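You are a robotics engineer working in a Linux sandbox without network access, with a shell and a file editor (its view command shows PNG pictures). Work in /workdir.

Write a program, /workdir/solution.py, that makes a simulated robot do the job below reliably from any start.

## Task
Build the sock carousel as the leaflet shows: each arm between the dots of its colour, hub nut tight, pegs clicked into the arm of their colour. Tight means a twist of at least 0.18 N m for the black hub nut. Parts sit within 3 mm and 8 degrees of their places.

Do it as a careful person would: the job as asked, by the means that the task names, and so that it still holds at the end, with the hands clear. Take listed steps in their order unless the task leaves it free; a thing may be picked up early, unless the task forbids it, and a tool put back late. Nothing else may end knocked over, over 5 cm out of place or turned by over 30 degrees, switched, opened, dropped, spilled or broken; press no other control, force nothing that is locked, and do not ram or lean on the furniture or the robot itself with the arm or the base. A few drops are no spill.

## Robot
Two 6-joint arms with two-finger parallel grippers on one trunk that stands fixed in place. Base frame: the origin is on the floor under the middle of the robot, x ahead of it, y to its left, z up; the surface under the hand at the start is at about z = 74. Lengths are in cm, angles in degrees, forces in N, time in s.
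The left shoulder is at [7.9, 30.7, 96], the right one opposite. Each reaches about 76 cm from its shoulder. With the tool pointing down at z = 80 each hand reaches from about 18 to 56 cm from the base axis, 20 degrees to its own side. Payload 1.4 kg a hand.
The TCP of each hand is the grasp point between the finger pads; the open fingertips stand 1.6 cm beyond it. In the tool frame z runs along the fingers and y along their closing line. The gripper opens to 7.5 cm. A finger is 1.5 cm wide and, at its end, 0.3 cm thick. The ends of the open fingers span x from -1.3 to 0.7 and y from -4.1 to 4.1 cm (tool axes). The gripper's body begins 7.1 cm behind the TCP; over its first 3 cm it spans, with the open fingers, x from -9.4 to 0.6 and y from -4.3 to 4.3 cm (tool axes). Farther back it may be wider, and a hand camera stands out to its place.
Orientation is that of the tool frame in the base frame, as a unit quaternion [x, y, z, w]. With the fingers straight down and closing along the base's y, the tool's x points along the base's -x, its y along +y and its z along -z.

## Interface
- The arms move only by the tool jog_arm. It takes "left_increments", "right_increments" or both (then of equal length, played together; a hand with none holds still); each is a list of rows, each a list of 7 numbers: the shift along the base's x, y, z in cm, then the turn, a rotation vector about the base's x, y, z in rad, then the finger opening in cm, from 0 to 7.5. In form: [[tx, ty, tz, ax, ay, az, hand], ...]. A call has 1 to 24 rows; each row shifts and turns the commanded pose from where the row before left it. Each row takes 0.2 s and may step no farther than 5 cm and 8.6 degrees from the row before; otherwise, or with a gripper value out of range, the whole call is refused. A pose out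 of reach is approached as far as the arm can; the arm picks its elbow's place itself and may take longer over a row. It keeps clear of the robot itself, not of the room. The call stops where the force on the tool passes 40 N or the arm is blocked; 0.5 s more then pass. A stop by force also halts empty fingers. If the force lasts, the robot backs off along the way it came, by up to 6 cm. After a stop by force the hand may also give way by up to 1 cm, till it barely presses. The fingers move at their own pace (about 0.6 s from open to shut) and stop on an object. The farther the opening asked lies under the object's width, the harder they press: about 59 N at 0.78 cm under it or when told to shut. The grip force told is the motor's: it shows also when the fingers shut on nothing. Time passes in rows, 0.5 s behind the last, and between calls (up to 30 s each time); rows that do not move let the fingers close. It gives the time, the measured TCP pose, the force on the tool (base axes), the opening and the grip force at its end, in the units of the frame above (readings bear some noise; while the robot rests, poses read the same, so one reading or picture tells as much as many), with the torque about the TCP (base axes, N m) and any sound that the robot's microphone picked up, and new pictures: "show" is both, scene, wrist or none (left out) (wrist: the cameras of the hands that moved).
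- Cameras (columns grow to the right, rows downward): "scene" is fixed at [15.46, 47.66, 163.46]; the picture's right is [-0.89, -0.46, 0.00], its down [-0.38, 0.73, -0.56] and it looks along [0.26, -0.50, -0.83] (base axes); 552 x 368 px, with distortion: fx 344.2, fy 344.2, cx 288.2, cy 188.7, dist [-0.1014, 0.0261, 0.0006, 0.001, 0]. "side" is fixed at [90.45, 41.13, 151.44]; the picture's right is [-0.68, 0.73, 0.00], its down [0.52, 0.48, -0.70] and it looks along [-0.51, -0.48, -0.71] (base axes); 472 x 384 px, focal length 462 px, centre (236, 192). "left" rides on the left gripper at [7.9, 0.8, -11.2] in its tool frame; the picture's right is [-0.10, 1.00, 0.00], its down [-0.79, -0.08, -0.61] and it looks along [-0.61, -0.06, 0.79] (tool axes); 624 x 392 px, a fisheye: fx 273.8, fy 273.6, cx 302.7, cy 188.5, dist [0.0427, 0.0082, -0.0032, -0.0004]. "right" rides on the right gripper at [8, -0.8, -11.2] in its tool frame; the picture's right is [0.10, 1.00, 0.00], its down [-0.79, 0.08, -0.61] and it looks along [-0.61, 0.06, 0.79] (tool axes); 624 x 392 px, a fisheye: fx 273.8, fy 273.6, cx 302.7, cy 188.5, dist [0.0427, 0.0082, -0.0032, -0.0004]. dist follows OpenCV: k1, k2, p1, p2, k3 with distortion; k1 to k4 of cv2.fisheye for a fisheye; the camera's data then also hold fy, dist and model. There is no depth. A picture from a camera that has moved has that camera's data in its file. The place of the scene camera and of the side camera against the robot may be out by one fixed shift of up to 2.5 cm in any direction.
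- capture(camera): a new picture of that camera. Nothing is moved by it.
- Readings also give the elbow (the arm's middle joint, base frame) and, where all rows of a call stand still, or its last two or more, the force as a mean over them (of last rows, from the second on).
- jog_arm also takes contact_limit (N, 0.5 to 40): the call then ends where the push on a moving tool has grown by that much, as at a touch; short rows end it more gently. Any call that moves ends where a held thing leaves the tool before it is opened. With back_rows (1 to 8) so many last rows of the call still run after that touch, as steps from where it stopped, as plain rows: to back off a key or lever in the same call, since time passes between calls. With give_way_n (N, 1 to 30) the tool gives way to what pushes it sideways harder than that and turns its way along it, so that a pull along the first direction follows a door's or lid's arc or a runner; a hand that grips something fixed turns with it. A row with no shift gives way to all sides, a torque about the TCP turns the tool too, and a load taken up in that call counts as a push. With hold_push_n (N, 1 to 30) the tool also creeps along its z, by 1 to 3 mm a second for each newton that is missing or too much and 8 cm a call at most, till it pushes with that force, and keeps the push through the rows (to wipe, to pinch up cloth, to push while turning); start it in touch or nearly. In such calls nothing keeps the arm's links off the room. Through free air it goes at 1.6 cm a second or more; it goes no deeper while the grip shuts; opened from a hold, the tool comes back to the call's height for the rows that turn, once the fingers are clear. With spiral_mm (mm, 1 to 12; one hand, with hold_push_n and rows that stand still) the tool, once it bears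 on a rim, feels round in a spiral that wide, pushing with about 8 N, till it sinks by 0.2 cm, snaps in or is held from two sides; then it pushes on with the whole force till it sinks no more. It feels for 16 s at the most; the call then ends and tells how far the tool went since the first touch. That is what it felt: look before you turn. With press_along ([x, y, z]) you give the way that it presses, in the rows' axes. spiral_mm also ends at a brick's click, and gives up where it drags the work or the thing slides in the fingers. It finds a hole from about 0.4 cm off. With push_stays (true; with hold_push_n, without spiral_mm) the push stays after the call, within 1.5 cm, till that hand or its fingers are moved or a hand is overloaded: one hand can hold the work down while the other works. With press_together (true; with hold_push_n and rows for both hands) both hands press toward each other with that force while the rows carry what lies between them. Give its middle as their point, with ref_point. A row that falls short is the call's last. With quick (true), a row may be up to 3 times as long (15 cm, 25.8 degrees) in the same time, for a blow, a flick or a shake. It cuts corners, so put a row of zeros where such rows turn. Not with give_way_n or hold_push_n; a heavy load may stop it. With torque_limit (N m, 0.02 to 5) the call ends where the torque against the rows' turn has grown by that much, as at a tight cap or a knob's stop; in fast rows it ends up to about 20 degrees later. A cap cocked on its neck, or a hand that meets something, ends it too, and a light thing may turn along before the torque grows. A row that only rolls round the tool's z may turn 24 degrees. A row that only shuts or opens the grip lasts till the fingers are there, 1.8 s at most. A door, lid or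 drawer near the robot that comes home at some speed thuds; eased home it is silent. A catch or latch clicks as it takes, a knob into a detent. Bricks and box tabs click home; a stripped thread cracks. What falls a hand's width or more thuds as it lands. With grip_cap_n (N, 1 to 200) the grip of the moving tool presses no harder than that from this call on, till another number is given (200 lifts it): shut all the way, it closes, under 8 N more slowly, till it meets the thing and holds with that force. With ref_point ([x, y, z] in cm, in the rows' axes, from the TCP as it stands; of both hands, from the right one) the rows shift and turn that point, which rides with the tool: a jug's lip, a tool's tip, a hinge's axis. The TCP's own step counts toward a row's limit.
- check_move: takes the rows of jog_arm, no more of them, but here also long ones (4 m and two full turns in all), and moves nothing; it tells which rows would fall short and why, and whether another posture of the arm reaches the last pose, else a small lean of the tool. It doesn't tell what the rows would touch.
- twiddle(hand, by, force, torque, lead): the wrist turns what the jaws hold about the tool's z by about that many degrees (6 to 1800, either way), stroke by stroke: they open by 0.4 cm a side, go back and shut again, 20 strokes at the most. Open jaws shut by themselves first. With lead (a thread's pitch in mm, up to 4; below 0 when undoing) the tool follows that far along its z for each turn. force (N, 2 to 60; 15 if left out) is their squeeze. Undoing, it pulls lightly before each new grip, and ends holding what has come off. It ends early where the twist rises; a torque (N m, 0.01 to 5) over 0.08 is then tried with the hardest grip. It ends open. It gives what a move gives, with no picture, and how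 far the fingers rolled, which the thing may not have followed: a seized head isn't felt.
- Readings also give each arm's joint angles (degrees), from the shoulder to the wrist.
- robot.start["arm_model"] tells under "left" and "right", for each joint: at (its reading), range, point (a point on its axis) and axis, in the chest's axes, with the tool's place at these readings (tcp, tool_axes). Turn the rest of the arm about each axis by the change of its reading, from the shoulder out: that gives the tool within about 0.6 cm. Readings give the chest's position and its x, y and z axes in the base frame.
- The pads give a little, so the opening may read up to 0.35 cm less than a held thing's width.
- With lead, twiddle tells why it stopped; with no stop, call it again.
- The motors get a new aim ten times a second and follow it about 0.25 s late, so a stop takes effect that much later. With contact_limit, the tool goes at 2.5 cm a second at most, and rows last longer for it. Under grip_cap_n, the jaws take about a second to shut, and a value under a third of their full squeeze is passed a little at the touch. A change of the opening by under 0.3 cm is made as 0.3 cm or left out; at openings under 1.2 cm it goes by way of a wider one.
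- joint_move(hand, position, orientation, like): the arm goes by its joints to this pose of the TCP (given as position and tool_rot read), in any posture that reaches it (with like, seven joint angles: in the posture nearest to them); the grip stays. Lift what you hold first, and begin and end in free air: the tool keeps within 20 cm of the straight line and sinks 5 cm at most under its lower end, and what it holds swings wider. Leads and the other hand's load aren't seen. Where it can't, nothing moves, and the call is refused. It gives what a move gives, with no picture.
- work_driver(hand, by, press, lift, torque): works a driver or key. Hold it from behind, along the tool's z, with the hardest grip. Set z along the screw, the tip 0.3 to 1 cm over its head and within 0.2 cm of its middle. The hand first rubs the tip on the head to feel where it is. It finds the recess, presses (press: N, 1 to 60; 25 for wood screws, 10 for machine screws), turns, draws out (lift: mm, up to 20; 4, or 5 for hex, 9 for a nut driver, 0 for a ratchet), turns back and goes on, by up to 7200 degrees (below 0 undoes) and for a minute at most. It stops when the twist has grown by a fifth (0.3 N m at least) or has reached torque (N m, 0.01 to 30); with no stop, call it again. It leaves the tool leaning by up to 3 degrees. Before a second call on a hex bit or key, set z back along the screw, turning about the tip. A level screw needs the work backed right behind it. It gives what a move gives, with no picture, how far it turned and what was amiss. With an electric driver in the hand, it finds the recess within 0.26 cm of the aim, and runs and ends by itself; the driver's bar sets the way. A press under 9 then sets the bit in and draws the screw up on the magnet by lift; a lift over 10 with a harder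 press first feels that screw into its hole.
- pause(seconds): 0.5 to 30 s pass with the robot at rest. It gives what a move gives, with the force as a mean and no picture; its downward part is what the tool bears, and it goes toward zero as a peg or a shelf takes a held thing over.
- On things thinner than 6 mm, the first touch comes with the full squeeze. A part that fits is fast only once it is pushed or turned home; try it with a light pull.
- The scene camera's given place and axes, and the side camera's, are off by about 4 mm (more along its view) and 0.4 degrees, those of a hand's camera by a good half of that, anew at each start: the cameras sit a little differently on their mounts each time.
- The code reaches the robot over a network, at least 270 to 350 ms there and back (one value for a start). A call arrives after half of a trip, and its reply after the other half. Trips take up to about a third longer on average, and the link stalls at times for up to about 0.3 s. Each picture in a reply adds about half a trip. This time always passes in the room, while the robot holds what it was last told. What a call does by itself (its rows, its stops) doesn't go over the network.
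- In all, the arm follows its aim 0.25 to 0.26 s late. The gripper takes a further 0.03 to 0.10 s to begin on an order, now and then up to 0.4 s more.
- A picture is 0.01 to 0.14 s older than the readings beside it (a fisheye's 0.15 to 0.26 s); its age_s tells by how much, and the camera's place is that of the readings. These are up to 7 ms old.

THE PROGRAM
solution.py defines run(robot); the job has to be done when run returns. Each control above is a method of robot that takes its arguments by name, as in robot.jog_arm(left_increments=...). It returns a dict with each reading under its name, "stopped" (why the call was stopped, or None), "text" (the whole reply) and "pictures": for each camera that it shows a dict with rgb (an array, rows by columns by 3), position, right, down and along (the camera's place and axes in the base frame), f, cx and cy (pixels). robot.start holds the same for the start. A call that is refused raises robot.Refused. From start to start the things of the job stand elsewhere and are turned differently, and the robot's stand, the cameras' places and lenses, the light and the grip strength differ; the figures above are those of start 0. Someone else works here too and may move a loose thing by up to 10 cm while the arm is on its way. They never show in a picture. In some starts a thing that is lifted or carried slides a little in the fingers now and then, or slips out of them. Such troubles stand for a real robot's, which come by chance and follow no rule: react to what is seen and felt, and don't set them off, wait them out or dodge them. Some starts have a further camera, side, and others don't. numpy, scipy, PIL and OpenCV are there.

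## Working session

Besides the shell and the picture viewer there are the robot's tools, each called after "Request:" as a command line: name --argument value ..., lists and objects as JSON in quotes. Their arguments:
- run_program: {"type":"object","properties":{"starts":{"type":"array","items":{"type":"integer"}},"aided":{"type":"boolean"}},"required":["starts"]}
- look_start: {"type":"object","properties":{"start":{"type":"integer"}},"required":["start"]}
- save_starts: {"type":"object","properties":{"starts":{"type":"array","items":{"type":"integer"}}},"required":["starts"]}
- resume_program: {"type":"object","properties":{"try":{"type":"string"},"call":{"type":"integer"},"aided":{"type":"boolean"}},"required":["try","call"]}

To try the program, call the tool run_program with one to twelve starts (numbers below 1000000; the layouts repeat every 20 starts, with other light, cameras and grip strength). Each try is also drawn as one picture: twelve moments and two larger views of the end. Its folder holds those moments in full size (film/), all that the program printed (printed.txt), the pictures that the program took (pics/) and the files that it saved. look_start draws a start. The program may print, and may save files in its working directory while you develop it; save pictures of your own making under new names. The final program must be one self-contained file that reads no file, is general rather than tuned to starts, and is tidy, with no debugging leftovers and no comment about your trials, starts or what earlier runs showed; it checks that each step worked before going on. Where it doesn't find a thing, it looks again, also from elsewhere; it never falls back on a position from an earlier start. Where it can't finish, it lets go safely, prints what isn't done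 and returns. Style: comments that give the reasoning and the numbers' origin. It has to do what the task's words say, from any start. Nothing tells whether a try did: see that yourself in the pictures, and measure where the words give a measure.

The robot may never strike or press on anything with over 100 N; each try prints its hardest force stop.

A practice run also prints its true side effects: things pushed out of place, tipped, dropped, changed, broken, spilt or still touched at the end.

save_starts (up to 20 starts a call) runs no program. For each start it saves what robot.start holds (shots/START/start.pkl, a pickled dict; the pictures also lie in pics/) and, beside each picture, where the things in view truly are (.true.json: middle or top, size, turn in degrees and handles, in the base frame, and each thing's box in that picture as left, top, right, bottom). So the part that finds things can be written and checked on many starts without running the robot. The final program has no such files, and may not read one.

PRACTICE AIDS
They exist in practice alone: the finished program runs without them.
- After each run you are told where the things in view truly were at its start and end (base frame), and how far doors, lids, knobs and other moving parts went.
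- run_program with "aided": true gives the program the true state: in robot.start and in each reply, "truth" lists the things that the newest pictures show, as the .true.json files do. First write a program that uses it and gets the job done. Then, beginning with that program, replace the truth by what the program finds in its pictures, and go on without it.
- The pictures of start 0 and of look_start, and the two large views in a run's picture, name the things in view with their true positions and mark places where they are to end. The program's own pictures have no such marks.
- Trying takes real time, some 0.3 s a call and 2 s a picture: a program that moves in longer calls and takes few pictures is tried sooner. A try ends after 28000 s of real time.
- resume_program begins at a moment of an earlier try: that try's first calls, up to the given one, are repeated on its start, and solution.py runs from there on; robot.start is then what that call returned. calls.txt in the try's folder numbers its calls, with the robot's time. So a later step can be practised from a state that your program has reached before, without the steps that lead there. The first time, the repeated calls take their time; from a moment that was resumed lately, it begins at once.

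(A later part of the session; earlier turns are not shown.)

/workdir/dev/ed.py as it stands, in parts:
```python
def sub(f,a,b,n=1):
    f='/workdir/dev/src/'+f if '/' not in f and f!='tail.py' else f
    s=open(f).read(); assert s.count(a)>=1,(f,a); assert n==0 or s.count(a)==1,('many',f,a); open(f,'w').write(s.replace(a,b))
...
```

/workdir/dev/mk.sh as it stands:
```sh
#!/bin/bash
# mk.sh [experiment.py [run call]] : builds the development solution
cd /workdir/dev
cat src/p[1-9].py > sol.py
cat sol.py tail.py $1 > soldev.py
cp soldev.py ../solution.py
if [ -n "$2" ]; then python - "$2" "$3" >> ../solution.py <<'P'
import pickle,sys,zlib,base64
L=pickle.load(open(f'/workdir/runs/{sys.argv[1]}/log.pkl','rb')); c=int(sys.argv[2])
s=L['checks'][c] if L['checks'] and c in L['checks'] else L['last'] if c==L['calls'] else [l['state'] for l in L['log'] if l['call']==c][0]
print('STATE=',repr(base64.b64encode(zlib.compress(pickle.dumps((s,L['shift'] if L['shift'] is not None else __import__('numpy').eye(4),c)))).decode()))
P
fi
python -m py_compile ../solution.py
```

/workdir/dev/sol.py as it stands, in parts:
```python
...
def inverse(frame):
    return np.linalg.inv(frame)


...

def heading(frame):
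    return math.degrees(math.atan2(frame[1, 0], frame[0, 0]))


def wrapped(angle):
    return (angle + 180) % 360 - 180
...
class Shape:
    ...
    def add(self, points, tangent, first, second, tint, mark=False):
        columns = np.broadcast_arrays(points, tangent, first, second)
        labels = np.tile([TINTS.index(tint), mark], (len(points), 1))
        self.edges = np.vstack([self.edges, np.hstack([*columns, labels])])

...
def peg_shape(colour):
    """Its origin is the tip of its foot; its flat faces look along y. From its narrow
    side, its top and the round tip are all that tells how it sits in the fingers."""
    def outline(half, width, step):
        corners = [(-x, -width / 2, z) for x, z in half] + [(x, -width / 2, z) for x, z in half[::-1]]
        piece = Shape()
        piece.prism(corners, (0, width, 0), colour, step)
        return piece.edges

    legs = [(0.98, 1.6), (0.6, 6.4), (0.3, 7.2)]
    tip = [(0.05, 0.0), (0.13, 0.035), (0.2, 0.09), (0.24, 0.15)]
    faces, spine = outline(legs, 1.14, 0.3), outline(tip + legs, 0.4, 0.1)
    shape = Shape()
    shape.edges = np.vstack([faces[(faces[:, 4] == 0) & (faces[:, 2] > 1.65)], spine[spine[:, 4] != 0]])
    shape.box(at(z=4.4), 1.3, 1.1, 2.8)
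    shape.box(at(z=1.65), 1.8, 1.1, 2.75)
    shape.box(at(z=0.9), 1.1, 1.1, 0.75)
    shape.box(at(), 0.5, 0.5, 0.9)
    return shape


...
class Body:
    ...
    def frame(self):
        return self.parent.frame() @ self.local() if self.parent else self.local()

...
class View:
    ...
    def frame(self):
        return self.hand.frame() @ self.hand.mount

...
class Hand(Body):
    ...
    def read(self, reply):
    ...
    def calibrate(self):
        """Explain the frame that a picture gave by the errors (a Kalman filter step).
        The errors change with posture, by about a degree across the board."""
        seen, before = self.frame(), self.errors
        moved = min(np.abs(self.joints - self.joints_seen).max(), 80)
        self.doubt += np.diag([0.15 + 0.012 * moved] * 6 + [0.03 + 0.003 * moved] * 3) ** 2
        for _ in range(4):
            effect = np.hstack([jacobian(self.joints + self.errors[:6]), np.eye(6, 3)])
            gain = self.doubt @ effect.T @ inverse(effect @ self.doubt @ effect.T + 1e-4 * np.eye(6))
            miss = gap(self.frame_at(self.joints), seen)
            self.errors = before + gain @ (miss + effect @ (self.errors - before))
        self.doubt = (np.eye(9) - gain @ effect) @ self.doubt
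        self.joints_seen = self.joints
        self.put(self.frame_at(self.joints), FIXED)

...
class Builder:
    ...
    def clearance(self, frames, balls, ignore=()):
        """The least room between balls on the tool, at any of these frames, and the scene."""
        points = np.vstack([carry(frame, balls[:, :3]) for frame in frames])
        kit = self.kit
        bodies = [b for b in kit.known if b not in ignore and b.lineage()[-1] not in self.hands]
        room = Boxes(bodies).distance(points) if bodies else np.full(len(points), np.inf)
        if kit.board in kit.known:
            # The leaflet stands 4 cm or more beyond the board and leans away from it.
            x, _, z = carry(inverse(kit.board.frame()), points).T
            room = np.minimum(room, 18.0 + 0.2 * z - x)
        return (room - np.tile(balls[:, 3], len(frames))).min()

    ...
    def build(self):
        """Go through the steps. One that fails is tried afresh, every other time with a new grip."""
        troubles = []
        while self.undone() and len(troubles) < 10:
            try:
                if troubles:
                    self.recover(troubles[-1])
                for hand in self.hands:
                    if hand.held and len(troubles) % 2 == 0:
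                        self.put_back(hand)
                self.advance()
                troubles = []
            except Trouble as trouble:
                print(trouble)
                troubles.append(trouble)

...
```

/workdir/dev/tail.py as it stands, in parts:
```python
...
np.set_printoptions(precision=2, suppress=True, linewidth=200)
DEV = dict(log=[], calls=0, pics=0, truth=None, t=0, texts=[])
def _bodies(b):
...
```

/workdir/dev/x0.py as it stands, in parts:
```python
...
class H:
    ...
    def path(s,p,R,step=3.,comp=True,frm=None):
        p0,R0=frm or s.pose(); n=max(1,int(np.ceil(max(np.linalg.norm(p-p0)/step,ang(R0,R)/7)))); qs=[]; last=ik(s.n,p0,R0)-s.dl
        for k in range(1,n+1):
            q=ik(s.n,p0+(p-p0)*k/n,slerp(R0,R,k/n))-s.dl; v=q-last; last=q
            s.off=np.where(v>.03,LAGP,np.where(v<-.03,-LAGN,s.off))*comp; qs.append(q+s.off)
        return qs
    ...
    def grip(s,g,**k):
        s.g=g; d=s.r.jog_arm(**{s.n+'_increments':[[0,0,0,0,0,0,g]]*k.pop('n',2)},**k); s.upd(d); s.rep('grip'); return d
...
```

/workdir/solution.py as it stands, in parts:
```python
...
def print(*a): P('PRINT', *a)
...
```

```bash
cd /workdir/dev; ./mk.sh; python -m pyflakes sol.py 2>&1 | head; awk 'length>100{print FILENAME": "FNR": "length}' sol.py; python - <<'P'
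import ast,re
src=open('sol.py').read()
t=ast.parse(src)
names=set()
for n in ast.walk(t):
    if isinstance(n,(ast.FunctionDef,ast.ClassDef)): names.add(n.name)
    if isinstance(n,ast.Name) and isinstance(n.ctx,ast.Store): names.add(n.id)
    if isinstance(n,ast.Attribute) and isinstance(n.ctx,ast.Store): names.add(n.attr)
for n in sorted(names):
    if len(re.findall(r'\b'+n+r'\b',src))<2: print('unused',n)
P
grep -n -i "trial\|debug\|start [0-9]\|run [0-9]\|TODO\|open(" sol.py; cp sol.py ../solution.py; cp sol.py final_a.py; md5sum sol.py ../solution.py
```

```text
python3.13: No module named pyflakes
sol.py: 285: 102
sol.py: 294: 104
sol.py: 942: 101
sol.py: 1596: 101
sol.py: 1631: 101
unused __str__
unused heading
0ed6999e18b003fd47f48bdffba91b77  sol.py
0ed6999e18b003fd47f48bdffba91b77  ../solution.py
```

```bash
cd /workdir/dev; cat ed.py; python - <<'P'
from ed import *
sub('src/p1.py','''def heading(frame):
    return math.degrees(math.atan2(frame[1, 0], frame[0, 0]))


''','')
sub('tail.py',"DEV = dict(log","def heading(frame): return math.degrees(math.atan2(frame[1, 0], frame[0, 0]))\nDEV = dict(log")
sub('src/p2.py','''        corners = [(-x, -width / 2, z) for x, z in half] + [(x, -width / 2, z) for x, z in half[::-1]]
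''','''        whole = [(-x, z) for x, z in half] + half[::-1]
        corners = [(x, -width / 2, z) for x, z in whole]
''')
sub('src/p2.py','''    shape.edges = np.vstack([faces[(faces[:, 4] == 0) & (faces[:, 2] > 1.65)], spine[spine[:, 4] != 0]])
''','''    shape.edges = np.vstack([faces[(faces[:, 4] == 0) & (faces[:, 2] > 1.65)],
                             spine[spine[:, 4] != 0]])
''')
sub('src/p5.py','''            gain = self.doubt @ effect.T @ inverse(effect @ self.doubt @ effect.T + 1e-4 * np.eye(6))
''','''            expected = effect @ self.doubt @ effect.T + 1e-4 * np.eye(6)
            gain = self.doubt @ effect.T @ inverse(expected)
''')
sub('src/p7.py','''        kit = self.kit
        return [part for part in (*kit.arms.values(), kit.nut, *kit.pegs) if part not in self.fitted]
''','''        parts = *self.kit.arms.values(), self.kit.nut, *self.kit.pegs
        return [part for part in parts if part not in self.fitted]
''')
sub('src/p7.py','''Go through the steps. One that fails is tried afresh, every other time with a new grip.''','''Go through the steps. One that fails is tried afresh, every other time regripped.''')
P
./mk.sh; awk 'length>100{print FILENAME": "FNR": "length}' sol.py; python - <<'P'
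import sys; sys.path.insert(0,'.')
import sol, final_a, numpy as np
print(np.abs(sol.peg_shape('red').edges-final_a.peg_shape('red').edges).max())
P
grep -n heading *.py | grep -v "^tail\|^soldev\|^final_a" | cut -c1-80 | head
```

```text
def sub(f,a,b,n=1):
    f='/workdir/dev/src/'+f if '/' not in f and f!='tail.py' else f
    s=open(f).read(); assert s.count(a)>=1,(f,a); assert n==0 or s.count(a)==1,('many',f,a); open(f,'w').write(s.replace(a,b))
def between(f,a,z,b):
    f='/workdir/dev/src/'+f if '/' not in f and f!='tail.py' else f
    s=open(f).read(); i=s.index(a); j=s.index(z,i) if z else len(s); open(f,'w').write(s[:i]+b+s[j:])
0.0
sol_028.py:85:def heading(frame):
t1.py:14:        print(l['n'],c-t['centre'],t['tilt'], gap(np.eye(4),turn(2,-hea
x2.py:13:    P(tag, 'nut', carry(inverse(b.kit.wheel.frame()), b.kit.nut.frame()
```

```bash
cd /workdir/dev; cp sol.py ../solution.py; cp sol.py final_b.py; md5sum sol.py ../solution.py
```

```text
667c26cad42e8006dc3feb445c632923  sol.py
667c26cad42e8006dc3feb445c632923  ../solution.py
```

Request:
run_program --starts '[200,201,202,203,204,205,206,207,208,209,210,211]'

```text
start 200: the program ran to its end; ended at 1585 s after 709 calls; force stops 0; side effects: none; picture: runs/033_start200/film.png
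truly, at the start (base frame, cm): red carousel arm middle [32.5, -36.0, 75.6], turned -90.0 degrees; orange carousel arm middle [32.5, 14.0, 75.6], turned -90.0 degrees; yellow carousel arm middle [37.5, -36.0, 75.6], turned -90.0 degrees; green carousel arm middle [42.5, 14.0, 75.6], turned -90.0 degrees; blue carousel arm middle [42.5, -36.0, 75.6], turned -90.0 degrees; purple carousel arm middle [37.5, 14.0, 75.6], turned -90.0 degrees; red swivel peg middle [55.0, 9.5, 78.7], turned 0.0 degrees; red swivel peg middle [49.0, -41.9, 78.7], turned 0.0 degrees; orange swivel peg middle [49.0, 14.7, 78.7], turned 0.0 degrees; orange swivel peg middle [49.0, -31.5, 78.7], turned 0.0 degrees; yellow swivel peg middle [55.0, -41.9, 78.7], turned 0.0 degrees; yellow swivel peg middle [55.0, 14.7, 78.7], turned 0.0 degrees; green swivel peg middle [55.0, -31.5, 78.7], turned 0.0 degrees; green swivel peg middle [49.0, 19.9, 78.7], turned 0.0 degrees; blue swivel peg middle [49.0, -36.7, 78.7], turned 0.0 degrees; blue swivel peg middle [49.0, 9.5, 78.7], turned 0.0 degrees
truly, at the end (base frame, cm): red carousel arm middle [44.1, -19.5, 76.4], turned 84.0 degrees; orange carousel arm middle [51.3, -16.3, 76.4], turned 145.0 degrees; yellow carousel arm middle [52.1, -8.4, 76.4], turned 24.0 degrees; green carousel arm middle [45.7, -3.7, 76.4], turned -96.0 degrees; blue carousel arm middle [38.4, -7.0, 76.4], turned -36.0 degrees; purple carousel arm middle [37.7, -14.9, 76.4], turned -156.0 degrees; red swivel peg middle [44.3, -17.1, 79.8], turned -52.0 degrees; red swivel peg middle [43.8, -22.0, 79.8], turned 9.0 degrees; orange swivel peg middle [49.2, -14.8, 79.8], turned -50.0 degrees; orange swivel peg middle [53.3, -17.7, 79.8], turned 10.0 degrees; yellow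 swivel peg middle [49.8, -9.5, 79.8], turned 24.0 degrees; yellow swivel peg middle [54.4, -7.4, 79.8], turned -34.0 degrees; green swivel peg middle [45.4, -6.2, 79.8], turned 39.0 degrees; green swivel peg middle [46.0, -1.3, 79.8], turned -36.0 degrees; blue swivel peg middle [40.4, -8.5, 79.8], turned 39.0 degrees; blue swivel peg middle [36.4, -5.5, 79.8], turned -52.0 degrees
The carousel is built.

start 201: the program ran to its end; ended at 1488 s after 702 calls; force stops 0; side effects: none; picture: runs/033_start201/film.png
truly, at the start (base frame, cm): red carousel arm middle [32.5, -36.0, 75.6], turned -90.0 degrees; orange carousel arm middle [32.5, 14.0, 75.6], turned -90.0 degrees; yellow carousel arm middle [37.5, -36.0, 75.6], turned -90.0 degrees; green carousel arm middle [42.5, 14.0, 75.6], turned -90.0 degrees; blue carousel arm middle [42.5, -36.0, 75.6], turned -90.0 degrees; purple carousel arm middle [37.5, 14.0, 75.6], turned -90.0 degrees; red swivel peg middle [55.0, 9.5, 78.7], turned 0.0 degrees; red swivel peg middle [49.0, -41.9, 78.7], turned 0.0 degrees; orange swivel peg middle [49.0, 14.7, 78.7], turned 0.0 degrees; orange swivel peg middle [49.0, -31.5, 78.7], turned 0.0 degrees; yellow swivel peg middle [55.0, -41.9, 78.7], turned 0.0 degrees; yellow swivel peg middle [55.0, 14.7, 78.7], turned 0.0 degrees; green swivel peg middle [55.0, -31.5, 78.7], turned 0.0 degrees; green swivel peg middle [49.0, 19.9, 78.7], turned 0.0 degrees; blue swivel peg middle [49.0, -36.7, 78.7], turned 0.0 degrees; blue swivel peg middle [49.0, 9.5, 78.7], turned 0.0 degrees
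truly, at the end (base frame, cm): red carousel arm middle [43.8, -19.1, 76.4], turned 90.0 degrees; orange carousel arm middle [50.6, -15.2, 76.4], turned 150.0 degrees; yellow carousel arm middle [50.6, -7.3, 76.4], turned 30.0 degrees; green carousel arm middle [43.7, -3.3, 76.4], turned -90.0 degrees; blue carousel arm middle [36.9, -7.3, 76.4], turned -30.0 degrees; purple carousel arm middle [36.9, -15.2, 76.4], turned -150.0 degrees; red swivel peg middle [43.8, -16.6, 79.8], turned -60.0 degrees; red swivel peg middle [43.8, -21.7, 79.8], turned 16.0 degrees; orange swivel peg middle [48.5, -13.9, 79.8], turned -45.0 degrees; orange swivel peg middle [52.8, -16.4, 79.8], turned 16.0 degrees; yellow swivel peg middle [52.8, -6.0, 79.8], turned 31.0 degrees; yellow swivel peg middle [48.5, -8.5, 79.8], turned -44.0 degrees; green swivel peg middle [43.7, -5.8, 79.8], turned 30.0 degrees; green swivel peg middle [43.7, -0.8, 79.8], turned -45.0 degrees; blue swivel peg middle [39.1, -8.5, 79.8], turned 31.0 degrees; blue swivel peg middle [34.8, -6.1, 79.8], turned -60.0 degrees
The carousel is built.

start 202: the program ran to its end; ended at 1765 s after 775 calls; force stops 1, the hardest at 40 N; side effects: none; picture: runs/033_start202/film.png
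truly, at the start (base frame, cm): red carousel arm middle [37.5, -26.0, 75.6], turned -90.0 degrees; orange carousel arm middle [37.5, 24.0, 75.6], turned -90.0 degrees; yellow carousel arm middle [42.5, -26.0, 75.6], turned -90.0 degrees; green carousel arm middle [47.5, 24.0, 75.6], turned -90.0 degrees; blue carousel arm middle [47.5, -26.0, 75.6], turned -90.0 degrees; purple carousel arm middle [42.5, 24.0, 75.6], turned -90.0 degrees; red swivel peg middle [60.0, 19.5, 78.7], turned 0.0 degrees; red swivel peg middle [54.0, -31.9, 78.7], turned 0.0 degrees; orange swivel peg middle [54.0, 24.7, 78.7], turned 0.0 degrees; orange swivel peg middle [54.0, -21.5, 78.7], turned 0.0 degrees; yellow swivel peg middle [60.0, -31.9, 78.7], turned 0.0 degrees; yellow swivel peg middle [60.0, 24.7, 78.7], turned 0.0 degrees; green swivel peg middle [60.0, -21.5, 78.7], turned 0.0 degrees; green swivel peg middle [54.0, 29.9, 78.7], turned 0.0 degrees; blue swivel peg middle [54.0, -26.7, 78.7], turned 0.0 degrees; blue swivel peg middle [54.0, 19.5, 78.7], turned 0.0 degrees
truly, at the end (base frame, cm): red carousel arm middle [51.1, -9.1, 76.4], turned -93.0 degrees; orange carousel arm middle [58.3, -5.5, 76.4], turned -33.0 degrees; yellow carousel arm middle [58.7, 2.4, 76.4], turned -153.0 degrees; green carousel arm middle [52.1, 6.7, 76.4], turned -93.0 degrees; blue carousel arm middle [45.0, 3.2, 76.4], turned 147.0 degrees; purple carousel arm middle [44.6, -4.7, 76.4], turned 27.0 degrees; red swivel peg middle [51.3, -6.6, 79.8], turned -49.0 degrees; red swivel peg middle [51.0, -11.6, 79.8], turned 27.0 degrees; orange swivel peg middle [56.2, -4.1, 79.8], turned -33.0 degrees; orange swivel peg middle [60.4, -6.9, 79.8], turned 26.0 degrees; yellow swivel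 peg middle [56.4, 1.3, 79.8], turned 27.0 degrees; yellow swivel peg middle [60.9, 3.5, 79.8], turned -32.0 degrees; green swivel peg middle [52.0, 4.3, 79.8], turned 43.0 degrees; green swivel peg middle [52.3, 9.2, 79.8], turned -33.0 degrees; blue swivel peg middle [42.9, 4.6, 79.8], turned 42.0 degrees; blue swivel peg middle [47.1, 1.8, 79.8], turned -33.0 degrees
the left hand was stopped: stopped in row 4 (left hand): the force on the tool passed its limit at 40 N (the readings are from after the stop); the commanded pose is now the measured one
The carousel is built.

start 203: the program ran to its end; ended at 1511 s after 705 calls; force stops 0; side effects: none; picture: runs/033_start203/film.png
truly, at the start (base frame, cm): red carousel arm middle [27.5, -31.0, 75.6], turned -90.0 degrees; orange carousel arm middle [27.5, 19.0, 75.6], turned -90.0 degrees; yellow carousel arm middle [32.5, -31.0, 75.6], turned -90.0 degrees; green carousel arm middle [37.9, 17.9, 75.6], turned 83.0 degrees; blue carousel arm middle [37.5, -31.0, 75.6], turned -90.0 degrees; purple carousel arm middle [32.5, 19.0, 75.6], turned -90.0 degrees; red swivel peg middle [50.0, 14.5, 78.7], turned 0.0 degrees; red swivel peg middle [44.0, -36.9, 78.7], turned 0.0 degrees; orange swivel peg middle [44.0, 19.7, 78.7], turned 0.0 degrees; orange swivel peg middle [44.0, -26.5, 78.7], turned 0.0 degrees; yellow swivel peg middle [50.0, -36.9, 78.7], turned 0.0 degrees; yellow swivel peg middle [50.0, 19.7, 78.7], turned 0.0 degrees; green swivel peg middle [50.0, -26.5, 78.7], turned 0.0 degrees; green swivel peg middle [44.0, 24.9, 78.7], turned 0.0 degrees; blue swivel peg middle [44.0, -31.7, 78.7], turned 0.0 degrees; blue swivel peg middle [44.0, 14.5, 78.7], turned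 0.0 degrees
truly, at the end (base frame, cm): red carousel arm middle [37.8, -14.5, 76.4], turned -93.0 degrees; orange carousel arm middle [44.8, -11.0, 76.4], turned 147.0 degrees; yellow carousel arm middle [45.3, -3.1, 76.4], turned -153.0 degrees; green carousel arm middle [38.6, 1.3, 76.4], turned 87.0 degrees; blue carousel arm middle [31.6, -2.3, 76.4], turned 147.0 degrees; purple carousel arm middle [31.1, -10.1, 76.4], turned 27.0 degrees; red swivel peg middle [37.9, -12.0, 79.8], turned -48.0 degrees; red swivel peg middle [37.6, -17.0, 79.8], turned 27.0 degrees; orange swivel peg middle [42.7, -9.6, 79.8], turned -48.0 degrees; orange swivel peg middle [46.9, -12.3, 79.8], turned 27.0 degrees; yellow swivel peg middle [43.0, -4.2, 79.8], turned 42.0 degrees; yellow swivel peg middle [47.5, -2.0, 79.8], turned -33.0 degrees; green swivel peg middle [38.5, -1.2, 79.8], turned 43.0 degrees; green swivel peg middle [38.8, 3.8, 79.8], turned -33.0 degrees; blue swivel peg middle [29.5, -0.9, 79.8], turned 58.0 degrees; blue swivel peg middle [33.7, -3.6, 79.8], turned -48.0 degrees
The carousel is built.

start 204: the program ran to its end; ended at 1573 s after 710 calls; force stops 0; side effects: none; picture: runs/033_start204/film.png
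truly, at the start (base frame, cm): red carousel arm middle [27.5, -31.0, 75.6], turned -90.0 degrees; orange carousel arm middle [27.5, 19.0, 75.6], turned -90.0 degrees; yellow carousel arm middle [32.5, -31.0, 75.6], turned -90.0 degrees; green carousel arm middle [37.5, 19.0, 75.6], turned -90.0 degrees; blue carousel arm middle [37.5, -31.0, 75.6], turned -90.0 degrees; purple carousel arm middle [32.5, 19.0, 75.6], turned -90.0 degrees; red swivel peg middle [50.0, 14.5, 78.7], turned 0.0 degrees; red swivel peg middle [44.0, -36.9, 78.7], turned 0.0 degrees; orange swivel peg middle [44.0, 19.7, 78.7], turned 0.0 degrees; orange swivel peg middle [44.0, -26.5, 78.7], turned 0.0 degrees; yellow swivel peg middle [50.0, -36.9, 78.7], turned 0.0 degrees; yellow swivel peg middle [50.0, 19.7, 78.7], turned 0.0 degrees; green swivel peg middle [50.0, -26.5, 78.7], turned 0.0 degrees; green swivel peg middle [44.0, 24.9, 78.7], turned 0.0 degrees; blue swivel peg middle [44.0, -31.7, 78.7], turned 0.0 degrees; blue swivel peg middle [44.0, 14.5, 78.7], turned 0.0 degrees
truly, at the end (base frame, cm): red carousel arm middle [38.9, -14.0, 76.4], turned 90.0 degrees; orange carousel arm middle [45.7, -10.1, 76.4], turned -30.0 degrees; yellow carousel arm middle [45.7, -2.2, 76.4], turned 30.0 degrees; green carousel arm middle [38.9, 1.8, 76.4], turned -90.0 degrees; blue carousel arm middle [32.0, -2.1, 76.4], turned -30.0 degrees; purple carousel arm middle [32.0, -10.1, 76.4], turned 30.0 degrees; red swivel peg middle [38.9, -11.5, 79.8], turned -45.0 degrees; red swivel peg middle [38.9, -16.5, 79.8], turned 16.0 degrees; orange swivel peg middle [43.6, -8.8, 79.8], turned -45.0 degrees; orange swivel peg middle [47.9, -11.4, 79.8], turned 30.0 degrees; yellow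 swivel peg middle [43.6, -3.5, 79.8], turned 30.0 degrees; yellow swivel peg middle [47.9, -1.0, 79.8], turned -30.0 degrees; green swivel peg middle [38.9, -0.7, 79.8], turned 45.0 degrees; green swivel peg middle [38.9, 4.3, 79.8], turned -30.0 degrees; blue swivel peg middle [29.9, -0.8, 79.8], turned 45.0 degrees; blue swivel peg middle [34.2, -3.4, 79.8], turned -46.0 degrees
The carousel is built.

start 205: the program ran to its end; ended at 1740 s after 790 calls; force stops 0; side effects: none; picture: runs/033_start205/film.png
truly, at the start (base frame, cm): red carousel arm middle [37.5, -21.0, 75.6], turned -90.0 degrees; orange carousel arm middle [37.5, 29.0, 75.6], turned -90.0 degrees; yellow carousel arm middle [42.5, -21.0, 75.6], turned -90.0 degrees; green carousel arm middle [47.5, 29.0, 75.6], turned -90.0 degrees; blue carousel arm middle [47.5, -21.0, 75.6], turned -90.0 degrees; purple carousel arm middle [42.5, 29.0, 75.6], turned -90.0 degrees; red swivel peg middle [60.0, 24.5, 78.7], turned 0.0 degrees; red swivel peg middle [54.0, -26.9, 78.7], turned 0.0 degrees; orange swivel peg middle [54.0, 29.7, 78.7], turned 0.0 degrees; orange swivel peg middle [54.0, -16.5, 78.7], turned 0.0 degrees; yellow swivel peg middle [60.0, -26.9, 78.7], turned 0.0 degrees; yellow swivel peg middle [60.0, 29.7, 78.7], turned 0.0 degrees; green swivel peg middle [60.0, -16.5, 78.7], turned 0.0 degrees; green swivel peg middle [54.0, 34.9, 78.7], turned 0.0 degrees; blue swivel peg middle [54.0, -21.7, 78.7], turned 0.0 degrees; blue swivel peg middle [54.0, 24.5, 78.7], turned 0.0 degrees
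truly, at the end (base frame, cm): red carousel arm middle [50.0, -3.8, 76.4], turned -99.0 degrees; orange carousel arm middle [57.5, -1.0, 76.4], turned -39.0 degrees; yellow carousel arm middle [58.7, 6.8, 76.4], turned -160.0 degrees; green carousel arm middle [52.6, 11.9, 76.4], turned -100.0 degrees; blue carousel arm middle [45.2, 9.1, 76.4], turned -40.0 degrees; purple carousel arm middle [43.9, 1.3, 76.4], turned 21.0 degrees; red swivel peg middle [50.4, -1.3, 79.8], turned -39.0 degrees; red swivel peg middle [49.6, -6.2, 79.8], turned 21.0 degrees; orange swivel peg middle [55.5, 0.6, 79.8], turned -24.0 degrees; orange swivel peg middle [59.4, -2.5, 79.8], turned 21.0 degrees; yellow swivel peg middle [56.3, 6.0, 79.8], turned 35.0 degrees; yellow swivel peg middle [61.0, 7.7, 79.8], turned -23.0 degrees; green swivel peg middle [52.2, 9.4, 79.8], turned 38.0 degrees; green swivel peg middle [53.1, 14.3, 79.8], turned -24.0 degrees; blue swivel peg middle [43.2, 10.7, 79.8], turned 51.0 degrees; blue swivel peg middle [47.1, 7.5, 79.8], turned -25.0 degrees
The carousel is built.

start 206: the program ran to its end; ended at 1548 s after 727 calls; force stops 1, the hardest at 40 N; side effects: none; picture: runs/033_start206/film.png
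truly, at the start (base frame, cm): red carousel arm middle [27.5, -31.0, 75.6], turned -90.0 degrees; orange carousel arm middle [27.5, 19.0, 75.6], turned -90.0 degrees; yellow carousel arm middle [32.5, -31.0, 75.6], turned -90.0 degrees; green carousel arm middle [37.5, 19.0, 75.6], turned -90.0 degrees; blue carousel arm middle [37.5, -31.0, 75.6], turned -90.0 degrees; purple carousel arm middle [32.5, 19.0, 75.6], turned -90.0 degrees; red swivel peg middle [50.0, 14.5, 78.7], turned 0.0 degrees; red swivel peg middle [44.0, -36.9, 78.7], turned 0.0 degrees; orange swivel peg middle [44.0, 19.7, 78.7], turned 0.0 degrees; orange swivel peg middle [44.0, -26.5, 78.7], turned 0.0 degrees; yellow swivel peg middle [50.0, -36.9, 78.7], turned 0.0 degrees; yellow swivel peg middle [50.0, 19.7, 78.7], turned 0.0 degrees; green swivel peg middle [50.0, -26.5, 78.7], turned 0.0 degrees; green swivel peg middle [44.0, 24.9, 78.7], turned 0.0 degrees; blue swivel peg middle [44.0, -31.7, 78.7], turned 0.0 degrees; blue swivel peg middle [44.0, 14.5, 78.7], turned 0.0 degrees
truly, at the end (base frame, cm): red carousel arm middle [38.5, -14.0, 76.4], turned -95.0 degrees; orange carousel arm middle [45.7, -10.7, 76.4], turned -35.0 degrees; yellow carousel arm middle [46.3, -2.9, 76.4], turned 25.0 degrees; green carousel arm middle [39.9, 1.7, 76.4], turned -95.0 degrees; blue carousel arm middle [32.7, -1.6, 76.4], turned 145.0 degrees; purple carousel arm middle [32.0, -9.5, 76.4], turned 25.0 degrees; red swivel peg middle [38.7, -11.5, 79.8], turned -50.0 degrees; red swivel peg middle [38.2, -16.5, 79.8], turned 25.0 degrees; orange swivel peg middle [43.6, -9.3, 79.8], turned -49.0 degrees; orange swivel peg middle [47.7, -12.1, 79.8], turned 25.0 degrees; yellow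 swivel peg middle [44.1, -3.9, 79.8], turned 40.0 degrees; yellow swivel peg middle [48.6, -1.8, 79.8], turned -34.0 degrees; green swivel peg middle [39.7, -0.8, 79.8], turned 40.0 degrees; green swivel peg middle [40.1, 4.2, 79.8], turned -35.0 degrees; blue swivel peg middle [30.7, -0.2, 79.8], turned 55.0 degrees; blue swivel peg middle [34.8, -3.1, 79.8], turned -51.0 degrees
the purple arm is not where it was
the right hand was stopped: stopped in row 4 (right hand): the force on the tool passed its limit at 40 N (the readings are from after the stop); the commanded pose is now the measured one
The carousel is built.

start 207: the program ran to its end; ended at 1489 s after 686 calls; force stops 0; side effects: none; picture: runs/033_start207/film.png
truly, at the start (base frame, cm): red carousel arm middle [32.5, -41.0, 75.6], turned -90.0 degrees; orange carousel arm middle [32.5, 9.0, 75.6], turned -90.0 degrees; yellow carousel arm middle [37.5, -41.0, 75.6], turned -90.0 degrees; green carousel arm middle [42.5, 9.0, 75.6], turned -90.0 degrees; blue carousel arm middle [42.5, -41.0, 75.6], turned -90.0 degrees; purple carousel arm middle [37.5, 9.0, 75.6], turned -90.0 degrees; red swivel peg middle [55.0, 4.5, 78.7], turned 0.0 degrees; red swivel peg middle [49.0, -46.9, 78.7], turned 0.0 degrees; orange swivel peg middle [49.0, 9.7, 78.7], turned 0.0 degrees; orange swivel peg middle [49.0, -36.5, 78.7], turned 0.0 degrees; yellow swivel peg middle [55.0, -46.9, 78.7], turned 0.0 degrees; yellow swivel peg middle [55.0, 9.7, 78.7], turned 0.0 degrees; green swivel peg middle [55.0, -36.5, 78.7], turned 0.0 degrees; green swivel peg middle [49.0, 14.9, 78.7], turned 0.0 degrees; blue swivel peg middle [49.0, -41.7, 78.7], turned 0.0 degrees; blue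 swivel peg middle [49.0, 4.5, 78.7], turned 0.0 degrees
truly, at the end (base frame, cm): red carousel arm middle [45.2, -24.6, 76.4], turned 93.0 degrees; orange carousel arm middle [51.9, -20.3, 76.4], turned 153.0 degrees; yellow carousel arm middle [51.5, -12.5, 76.4], turned 33.0 degrees; green carousel arm middle [44.4, -8.8, 76.4], turned -87.0 degrees; blue carousel arm middle [37.8, -13.1, 76.4], turned -27.0 degrees; purple carousel arm middle [38.2, -21.0, 76.4], turned -147.0 degrees; red swivel peg middle [45.1, -22.1, 79.8], turned -57.0 degrees; red swivel peg middle [45.3, -27.1, 79.8], turned 3.0 degrees; orange swivel peg middle [54.1, -21.5, 79.8], turned 32.0 degrees; orange swivel peg middle [49.6, -19.2, 79.8], turned 18.0 degrees; yellow swivel peg middle [53.6, -11.1, 79.8], turned 18.0 degrees; yellow swivel peg middle [49.4, -13.8, 79.8], turned -41.0 degrees; green swivel peg middle [44.6, -11.3, 79.8], turned 33.0 degrees; green swivel peg middle [44.3, -6.3, 79.8], turned -42.0 degrees; blue swivel peg middle [40.1, -14.2, 79.8], turned 33.0 degrees; blue swivel peg middle [35.6, -11.9, 79.8], turned -57.0 degrees
The carousel is built.

start 208: the program ran to its end; ended at 1591 s after 732 calls; force stops 0; side effects: none; picture: runs/033_start208/film.png
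truly, at the start (base frame, cm): red carousel arm middle [37.5, -21.0, 75.6], turned -90.0 degrees; orange carousel arm middle [37.4, 27.9, 75.6], turned -86.0 degrees; yellow carousel arm middle [42.5, -21.0, 75.6], turned -90.0 degrees; green carousel arm middle [47.5, 29.0, 75.6], turned -90.0 degrees; blue carousel arm middle [47.5, -21.0, 75.6], turned -90.0 degrees; purple carousel arm middle [42.5, 29.0, 75.6], turned -90.0 degrees; red swivel peg middle [60.0, 24.5, 78.7], turned 0.0 degrees; red swivel peg middle [54.0, -26.9, 78.7], turned 0.0 degrees; orange swivel peg middle [54.0, 29.7, 78.7], turned 0.0 degrees; orange swivel peg middle [54.0, -16.5, 78.7], turned 0.0 degrees; yellow swivel peg middle [60.0, -26.9, 78.7], turned 0.0 degrees; yellow swivel peg middle [60.0, 29.7, 78.7], turned 0.0 degrees; green swivel peg middle [60.0, -16.5, 78.7], turned 0.0 degrees; green swivel peg middle [54.0, 34.9, 78.7], turned 0.0 degrees; blue swivel peg middle [54.0, -21.7, 78.7], turned 0.0 degrees; blue swivel peg middle [54.0, 24.5, 78.7], turned 0.0 degrees
truly, at the end (base frame, cm): red carousel arm middle [51.2, -3.8, 76.4], turned -92.0 degrees; orange carousel arm middle [58.2, -0.1, 76.4], turned -32.0 degrees; yellow carousel arm middle [58.5, 7.8, 76.4], turned -152.0 degrees; green carousel arm middle [51.8, 12.0, 76.4], turned 88.0 degrees; blue carousel arm middle [44.8, 8.4, 76.4], turned -33.0 degrees; purple carousel arm middle [44.5, 0.4, 76.4], turned 28.0 degrees; red swivel peg middle [51.3, -1.3, 79.8], turned -32.0 degrees; red swivel peg middle [51.1, -6.3, 79.8], turned 28.0 degrees; orange swivel peg middle [56.1, 1.2, 79.8], turned -32.0 degrees; orange swivel peg middle [60.3, -1.5, 79.8], turned 27.0 degrees; yellow swivel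 peg middle [56.3, 6.7, 79.8], turned 43.0 degrees; yellow swivel peg middle [60.7, 9.0, 79.8], turned -17.0 degrees; green swivel peg middle [51.7, 9.5, 79.8], turned 44.0 degrees; green swivel peg middle [51.9, 14.5, 79.8], turned -17.0 degrees; blue swivel peg middle [42.7, 9.7, 79.8], turned 44.0 degrees; blue swivel peg middle [46.9, 7.0, 79.8], turned -32.0 degrees
the green arm is not where it was
The carousel is built.

start 209: the program ran to its end; ended at 1490 s after 701 calls; force stops 0; side effects: none; picture: runs/033_start209/film.png
truly, at the start (base frame, cm): red carousel arm middle [27.5, -31.0, 75.6], turned -90.0 degrees; orange carousel arm middle [27.5, 19.0, 75.6], turned -90.0 degrees; yellow carousel arm middle [32.5, -31.0, 75.6], turned -90.0 degrees; green carousel arm middle [37.5, 19.0, 75.6], turned -90.0 degrees; blue carousel arm middle [37.5, -31.0, 75.6], turned -90.0 degrees; purple carousel arm middle [32.5, 19.0, 75.6], turned -90.0 degrees; red swivel peg middle [50.0, 14.5, 78.7], turned 0.0 degrees; red swivel peg middle [44.0, -36.9, 78.7], turned 0.0 degrees; orange swivel peg middle [44.0, 19.7, 78.7], turned 0.0 degrees; orange swivel peg middle [44.0, -26.5, 78.7], turned 0.0 degrees; yellow swivel peg middle [50.0, -36.9, 78.7], turned 0.0 degrees; yellow swivel peg middle [50.0, 19.7, 78.7], turned 0.0 degrees; green swivel peg middle [50.0, -26.5, 78.7], turned 0.0 degrees; green swivel peg middle [44.0, 24.9, 78.7], turned 0.0 degrees; blue swivel peg middle [44.0, -31.7, 78.7], turned 0.0 degrees; blue swivel peg middle [44.0, 14.5, 78.7], turned 0.0 degrees
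truly, at the end (base frame, cm): red carousel arm middle [38.1, -14.2, 76.4], turned -93.0 degrees; orange carousel arm middle [45.2, -10.7, 76.4], turned 146.0 degrees; yellow carousel arm middle [45.6, -2.9, 76.4], turned -153.0 degrees; green carousel arm middle [39.0, 1.6, 76.4], turned -93.0 degrees; blue carousel arm middle [31.9, -2.0, 76.4], turned 147.0 degrees; purple carousel arm middle [31.5, -9.9, 76.4], turned 27.0 degrees; red swivel peg middle [38.2, -11.7, 79.8], turned -48.0 degrees; red swivel peg middle [37.9, -16.7, 79.8], turned 27.0 degrees; orange swivel peg middle [43.1, -9.3, 79.8], turned -48.0 degrees; orange swivel peg middle [47.2, -12.1, 79.8], turned 27.0 degrees; yellow swivel peg middle [43.4, -4.0, 79.8], turned 42.0 degrees; yellow swivel peg middle [47.8, -1.8, 79.8], turned -33.0 degrees; green swivel peg middle [38.9, -0.9, 79.8], turned 42.0 degrees; green swivel peg middle [39.2, 4.0, 79.8], turned -33.0 degrees; blue swivel peg middle [29.8, -0.6, 79.8], turned 57.0 degrees; blue swivel peg middle [34.0, -3.3, 79.8], turned -49.0 degrees
The carousel is built.

start 210: the program ran to its end; ended at 1701 s after 780 calls; force stops 0; side effects: none; picture: runs/033_start210/film.png
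truly, at the start (base frame, cm): red carousel arm middle [37.5, -26.0, 75.6], turned -90.0 degrees; orange carousel arm middle [37.5, 24.0, 75.6], turned -90.0 degrees; yellow carousel arm middle [42.5, -26.0, 75.6], turned -90.0 degrees; green carousel arm middle [47.5, 24.0, 75.6], turned -90.0 degrees; blue carousel arm middle [47.5, -26.0, 75.6], turned -90.0 degrees; purple carousel arm middle [42.5, 24.0, 75.6], turned -90.0 degrees; red swivel peg middle [60.0, 19.5, 78.7], turned 0.0 degrees; red swivel peg middle [54.0, -31.9, 78.7], turned 0.0 degrees; orange swivel peg middle [54.0, 24.7, 78.7], turned 0.0 degrees; orange swivel peg middle [54.0, -21.5, 78.7], turned 0.0 degrees; yellow swivel peg middle [60.0, -31.9, 78.7], turned 0.0 degrees; yellow swivel peg middle [60.0, 24.7, 78.7], turned 0.0 degrees; green swivel peg middle [60.0, -21.5, 78.7], turned 0.0 degrees; green swivel peg middle [54.0, 29.9, 78.7], turned 0.0 degrees; blue swivel peg middle [54.0, -26.7, 78.7], turned 0.0 degrees; blue swivel peg middle [54.0, 19.5, 78.7], turned 0.0 degrees
truly, at the end (base frame, cm): red carousel arm middle [49.6, -8.5, 76.4], turned -91.0 degrees; orange carousel arm middle [56.5, -4.5, 76.4], turned -30.0 degrees; yellow carousel arm middle [56.5, 3.4, 76.4], turned -151.0 degrees; green carousel arm middle [49.7, 7.4, 76.4], turned -91.0 degrees; blue carousel arm middle [42.8, 3.6, 76.4], turned 149.0 degrees; purple carousel arm middle [42.8, -4.4, 76.4], turned 30.0 degrees; red swivel peg middle [49.6, -6.0, 79.8], turned -46.0 degrees; red swivel peg middle [49.5, -11.0, 79.8], turned 29.0 degrees; orange swivel peg middle [54.3, -3.3, 79.8], turned -30.0 degrees; orange swivel peg middle [58.6, -5.8, 79.8], turned 29.0 degrees; yellow swivel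 peg middle [54.4, 2.1, 79.8], turned 29.0 degrees; yellow swivel peg middle [58.7, 4.6, 79.8], turned -30.0 degrees; green swivel peg middle [49.7, 4.9, 79.8], turned 44.0 degrees; green swivel peg middle [49.8, 9.9, 79.8], turned -30.0 degrees; blue swivel peg middle [40.7, 4.8, 79.8], turned 44.0 degrees; blue swivel peg middle [45.0, 2.3, 79.8], turned -31.0 degrees
the orange arm is not between the fingers
the orange arm is not where it was
The carousel is built.

start 211: the program ran to its end; ended at 1561 s after 729 calls; force stops 0; side effects: none; picture: runs/033_start211/film.png
truly, at the start (base frame, cm): red carousel arm middle [37.5, -21.0, 75.6], turned -90.0 degrees; orange carousel arm middle [37.5, 29.0, 75.6], turned -90.0 degrees; yellow carousel arm middle [42.5, -21.0, 75.6], turned -90.0 degrees; green carousel arm middle [47.5, 29.0, 75.6], turned -90.0 degrees; blue carousel arm middle [46.5, -20.0, 75.6], turned 89.0 degrees; purple carousel arm middle [42.5, 29.0, 75.6], turned -90.0 degrees; red swivel peg middle [60.0, 24.5, 78.7], turned 0.0 degrees; red swivel peg middle [54.0, -26.9, 78.7], turned 0.0 degrees; orange swivel peg middle [54.0, 29.7, 78.7], turned 0.0 degrees; orange swivel peg middle [54.0, -16.5, 78.7], turned 0.0 degrees; yellow swivel peg middle [60.0, -26.9, 78.7], turned 0.0 degrees; yellow swivel peg middle [60.0, 29.7, 78.7], turned 0.0 degrees; green swivel peg middle [60.0, -16.5, 78.7], turned 0.0 degrees; green swivel peg middle [54.0, 34.9, 78.7], turned 0.0 degrees; blue swivel peg middle [54.0, -21.7, 78.7], turned 0.0 degrees; blue swivel peg middle [54.0, 24.5, 78.7], turned 0.0 degrees
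truly, at the end (base frame, cm): red carousel arm middle [50.8, -3.6, 76.4], turned -89.0 degrees; orange carousel arm middle [57.6, 0.4, 76.4], turned -29.0 degrees; yellow carousel arm middle [57.5, 8.3, 76.4], turned -149.0 degrees; green carousel arm middle [50.6, 12.2, 76.4], turned -89.0 degrees; blue carousel arm middle [43.8, 8.2, 76.4], turned 150.0 degrees; purple carousel arm middle [43.8, 0.3, 76.4], turned 30.0 degrees; red swivel peg middle [50.8, -1.1, 79.8], turned -30.0 degrees; red swivel peg middle [50.8, -6.1, 79.8], turned 31.0 degrees; orange swivel peg middle [55.4, 1.6, 79.8], turned -29.0 degrees; orange swivel peg middle [59.8, -0.8, 79.8], turned 30.0 degrees; yellow swivel peg middle [55.4, 7.1, 79.8], turned 30.0 degrees; yellow swivel peg middle [59.7, 9.6, 79.8], turned -13.0 degrees; green swivel peg middle [50.6, 9.7, 79.8], turned 47.0 degrees; green swivel peg middle [50.6, 14.7, 79.8], turned -14.0 degrees; blue swivel peg middle [41.7, 9.5, 79.8], turned 45.0 degrees; blue swivel peg middle [46.0, 7.0, 79.8], turned -29.0 degrees
The carousel is built.
```

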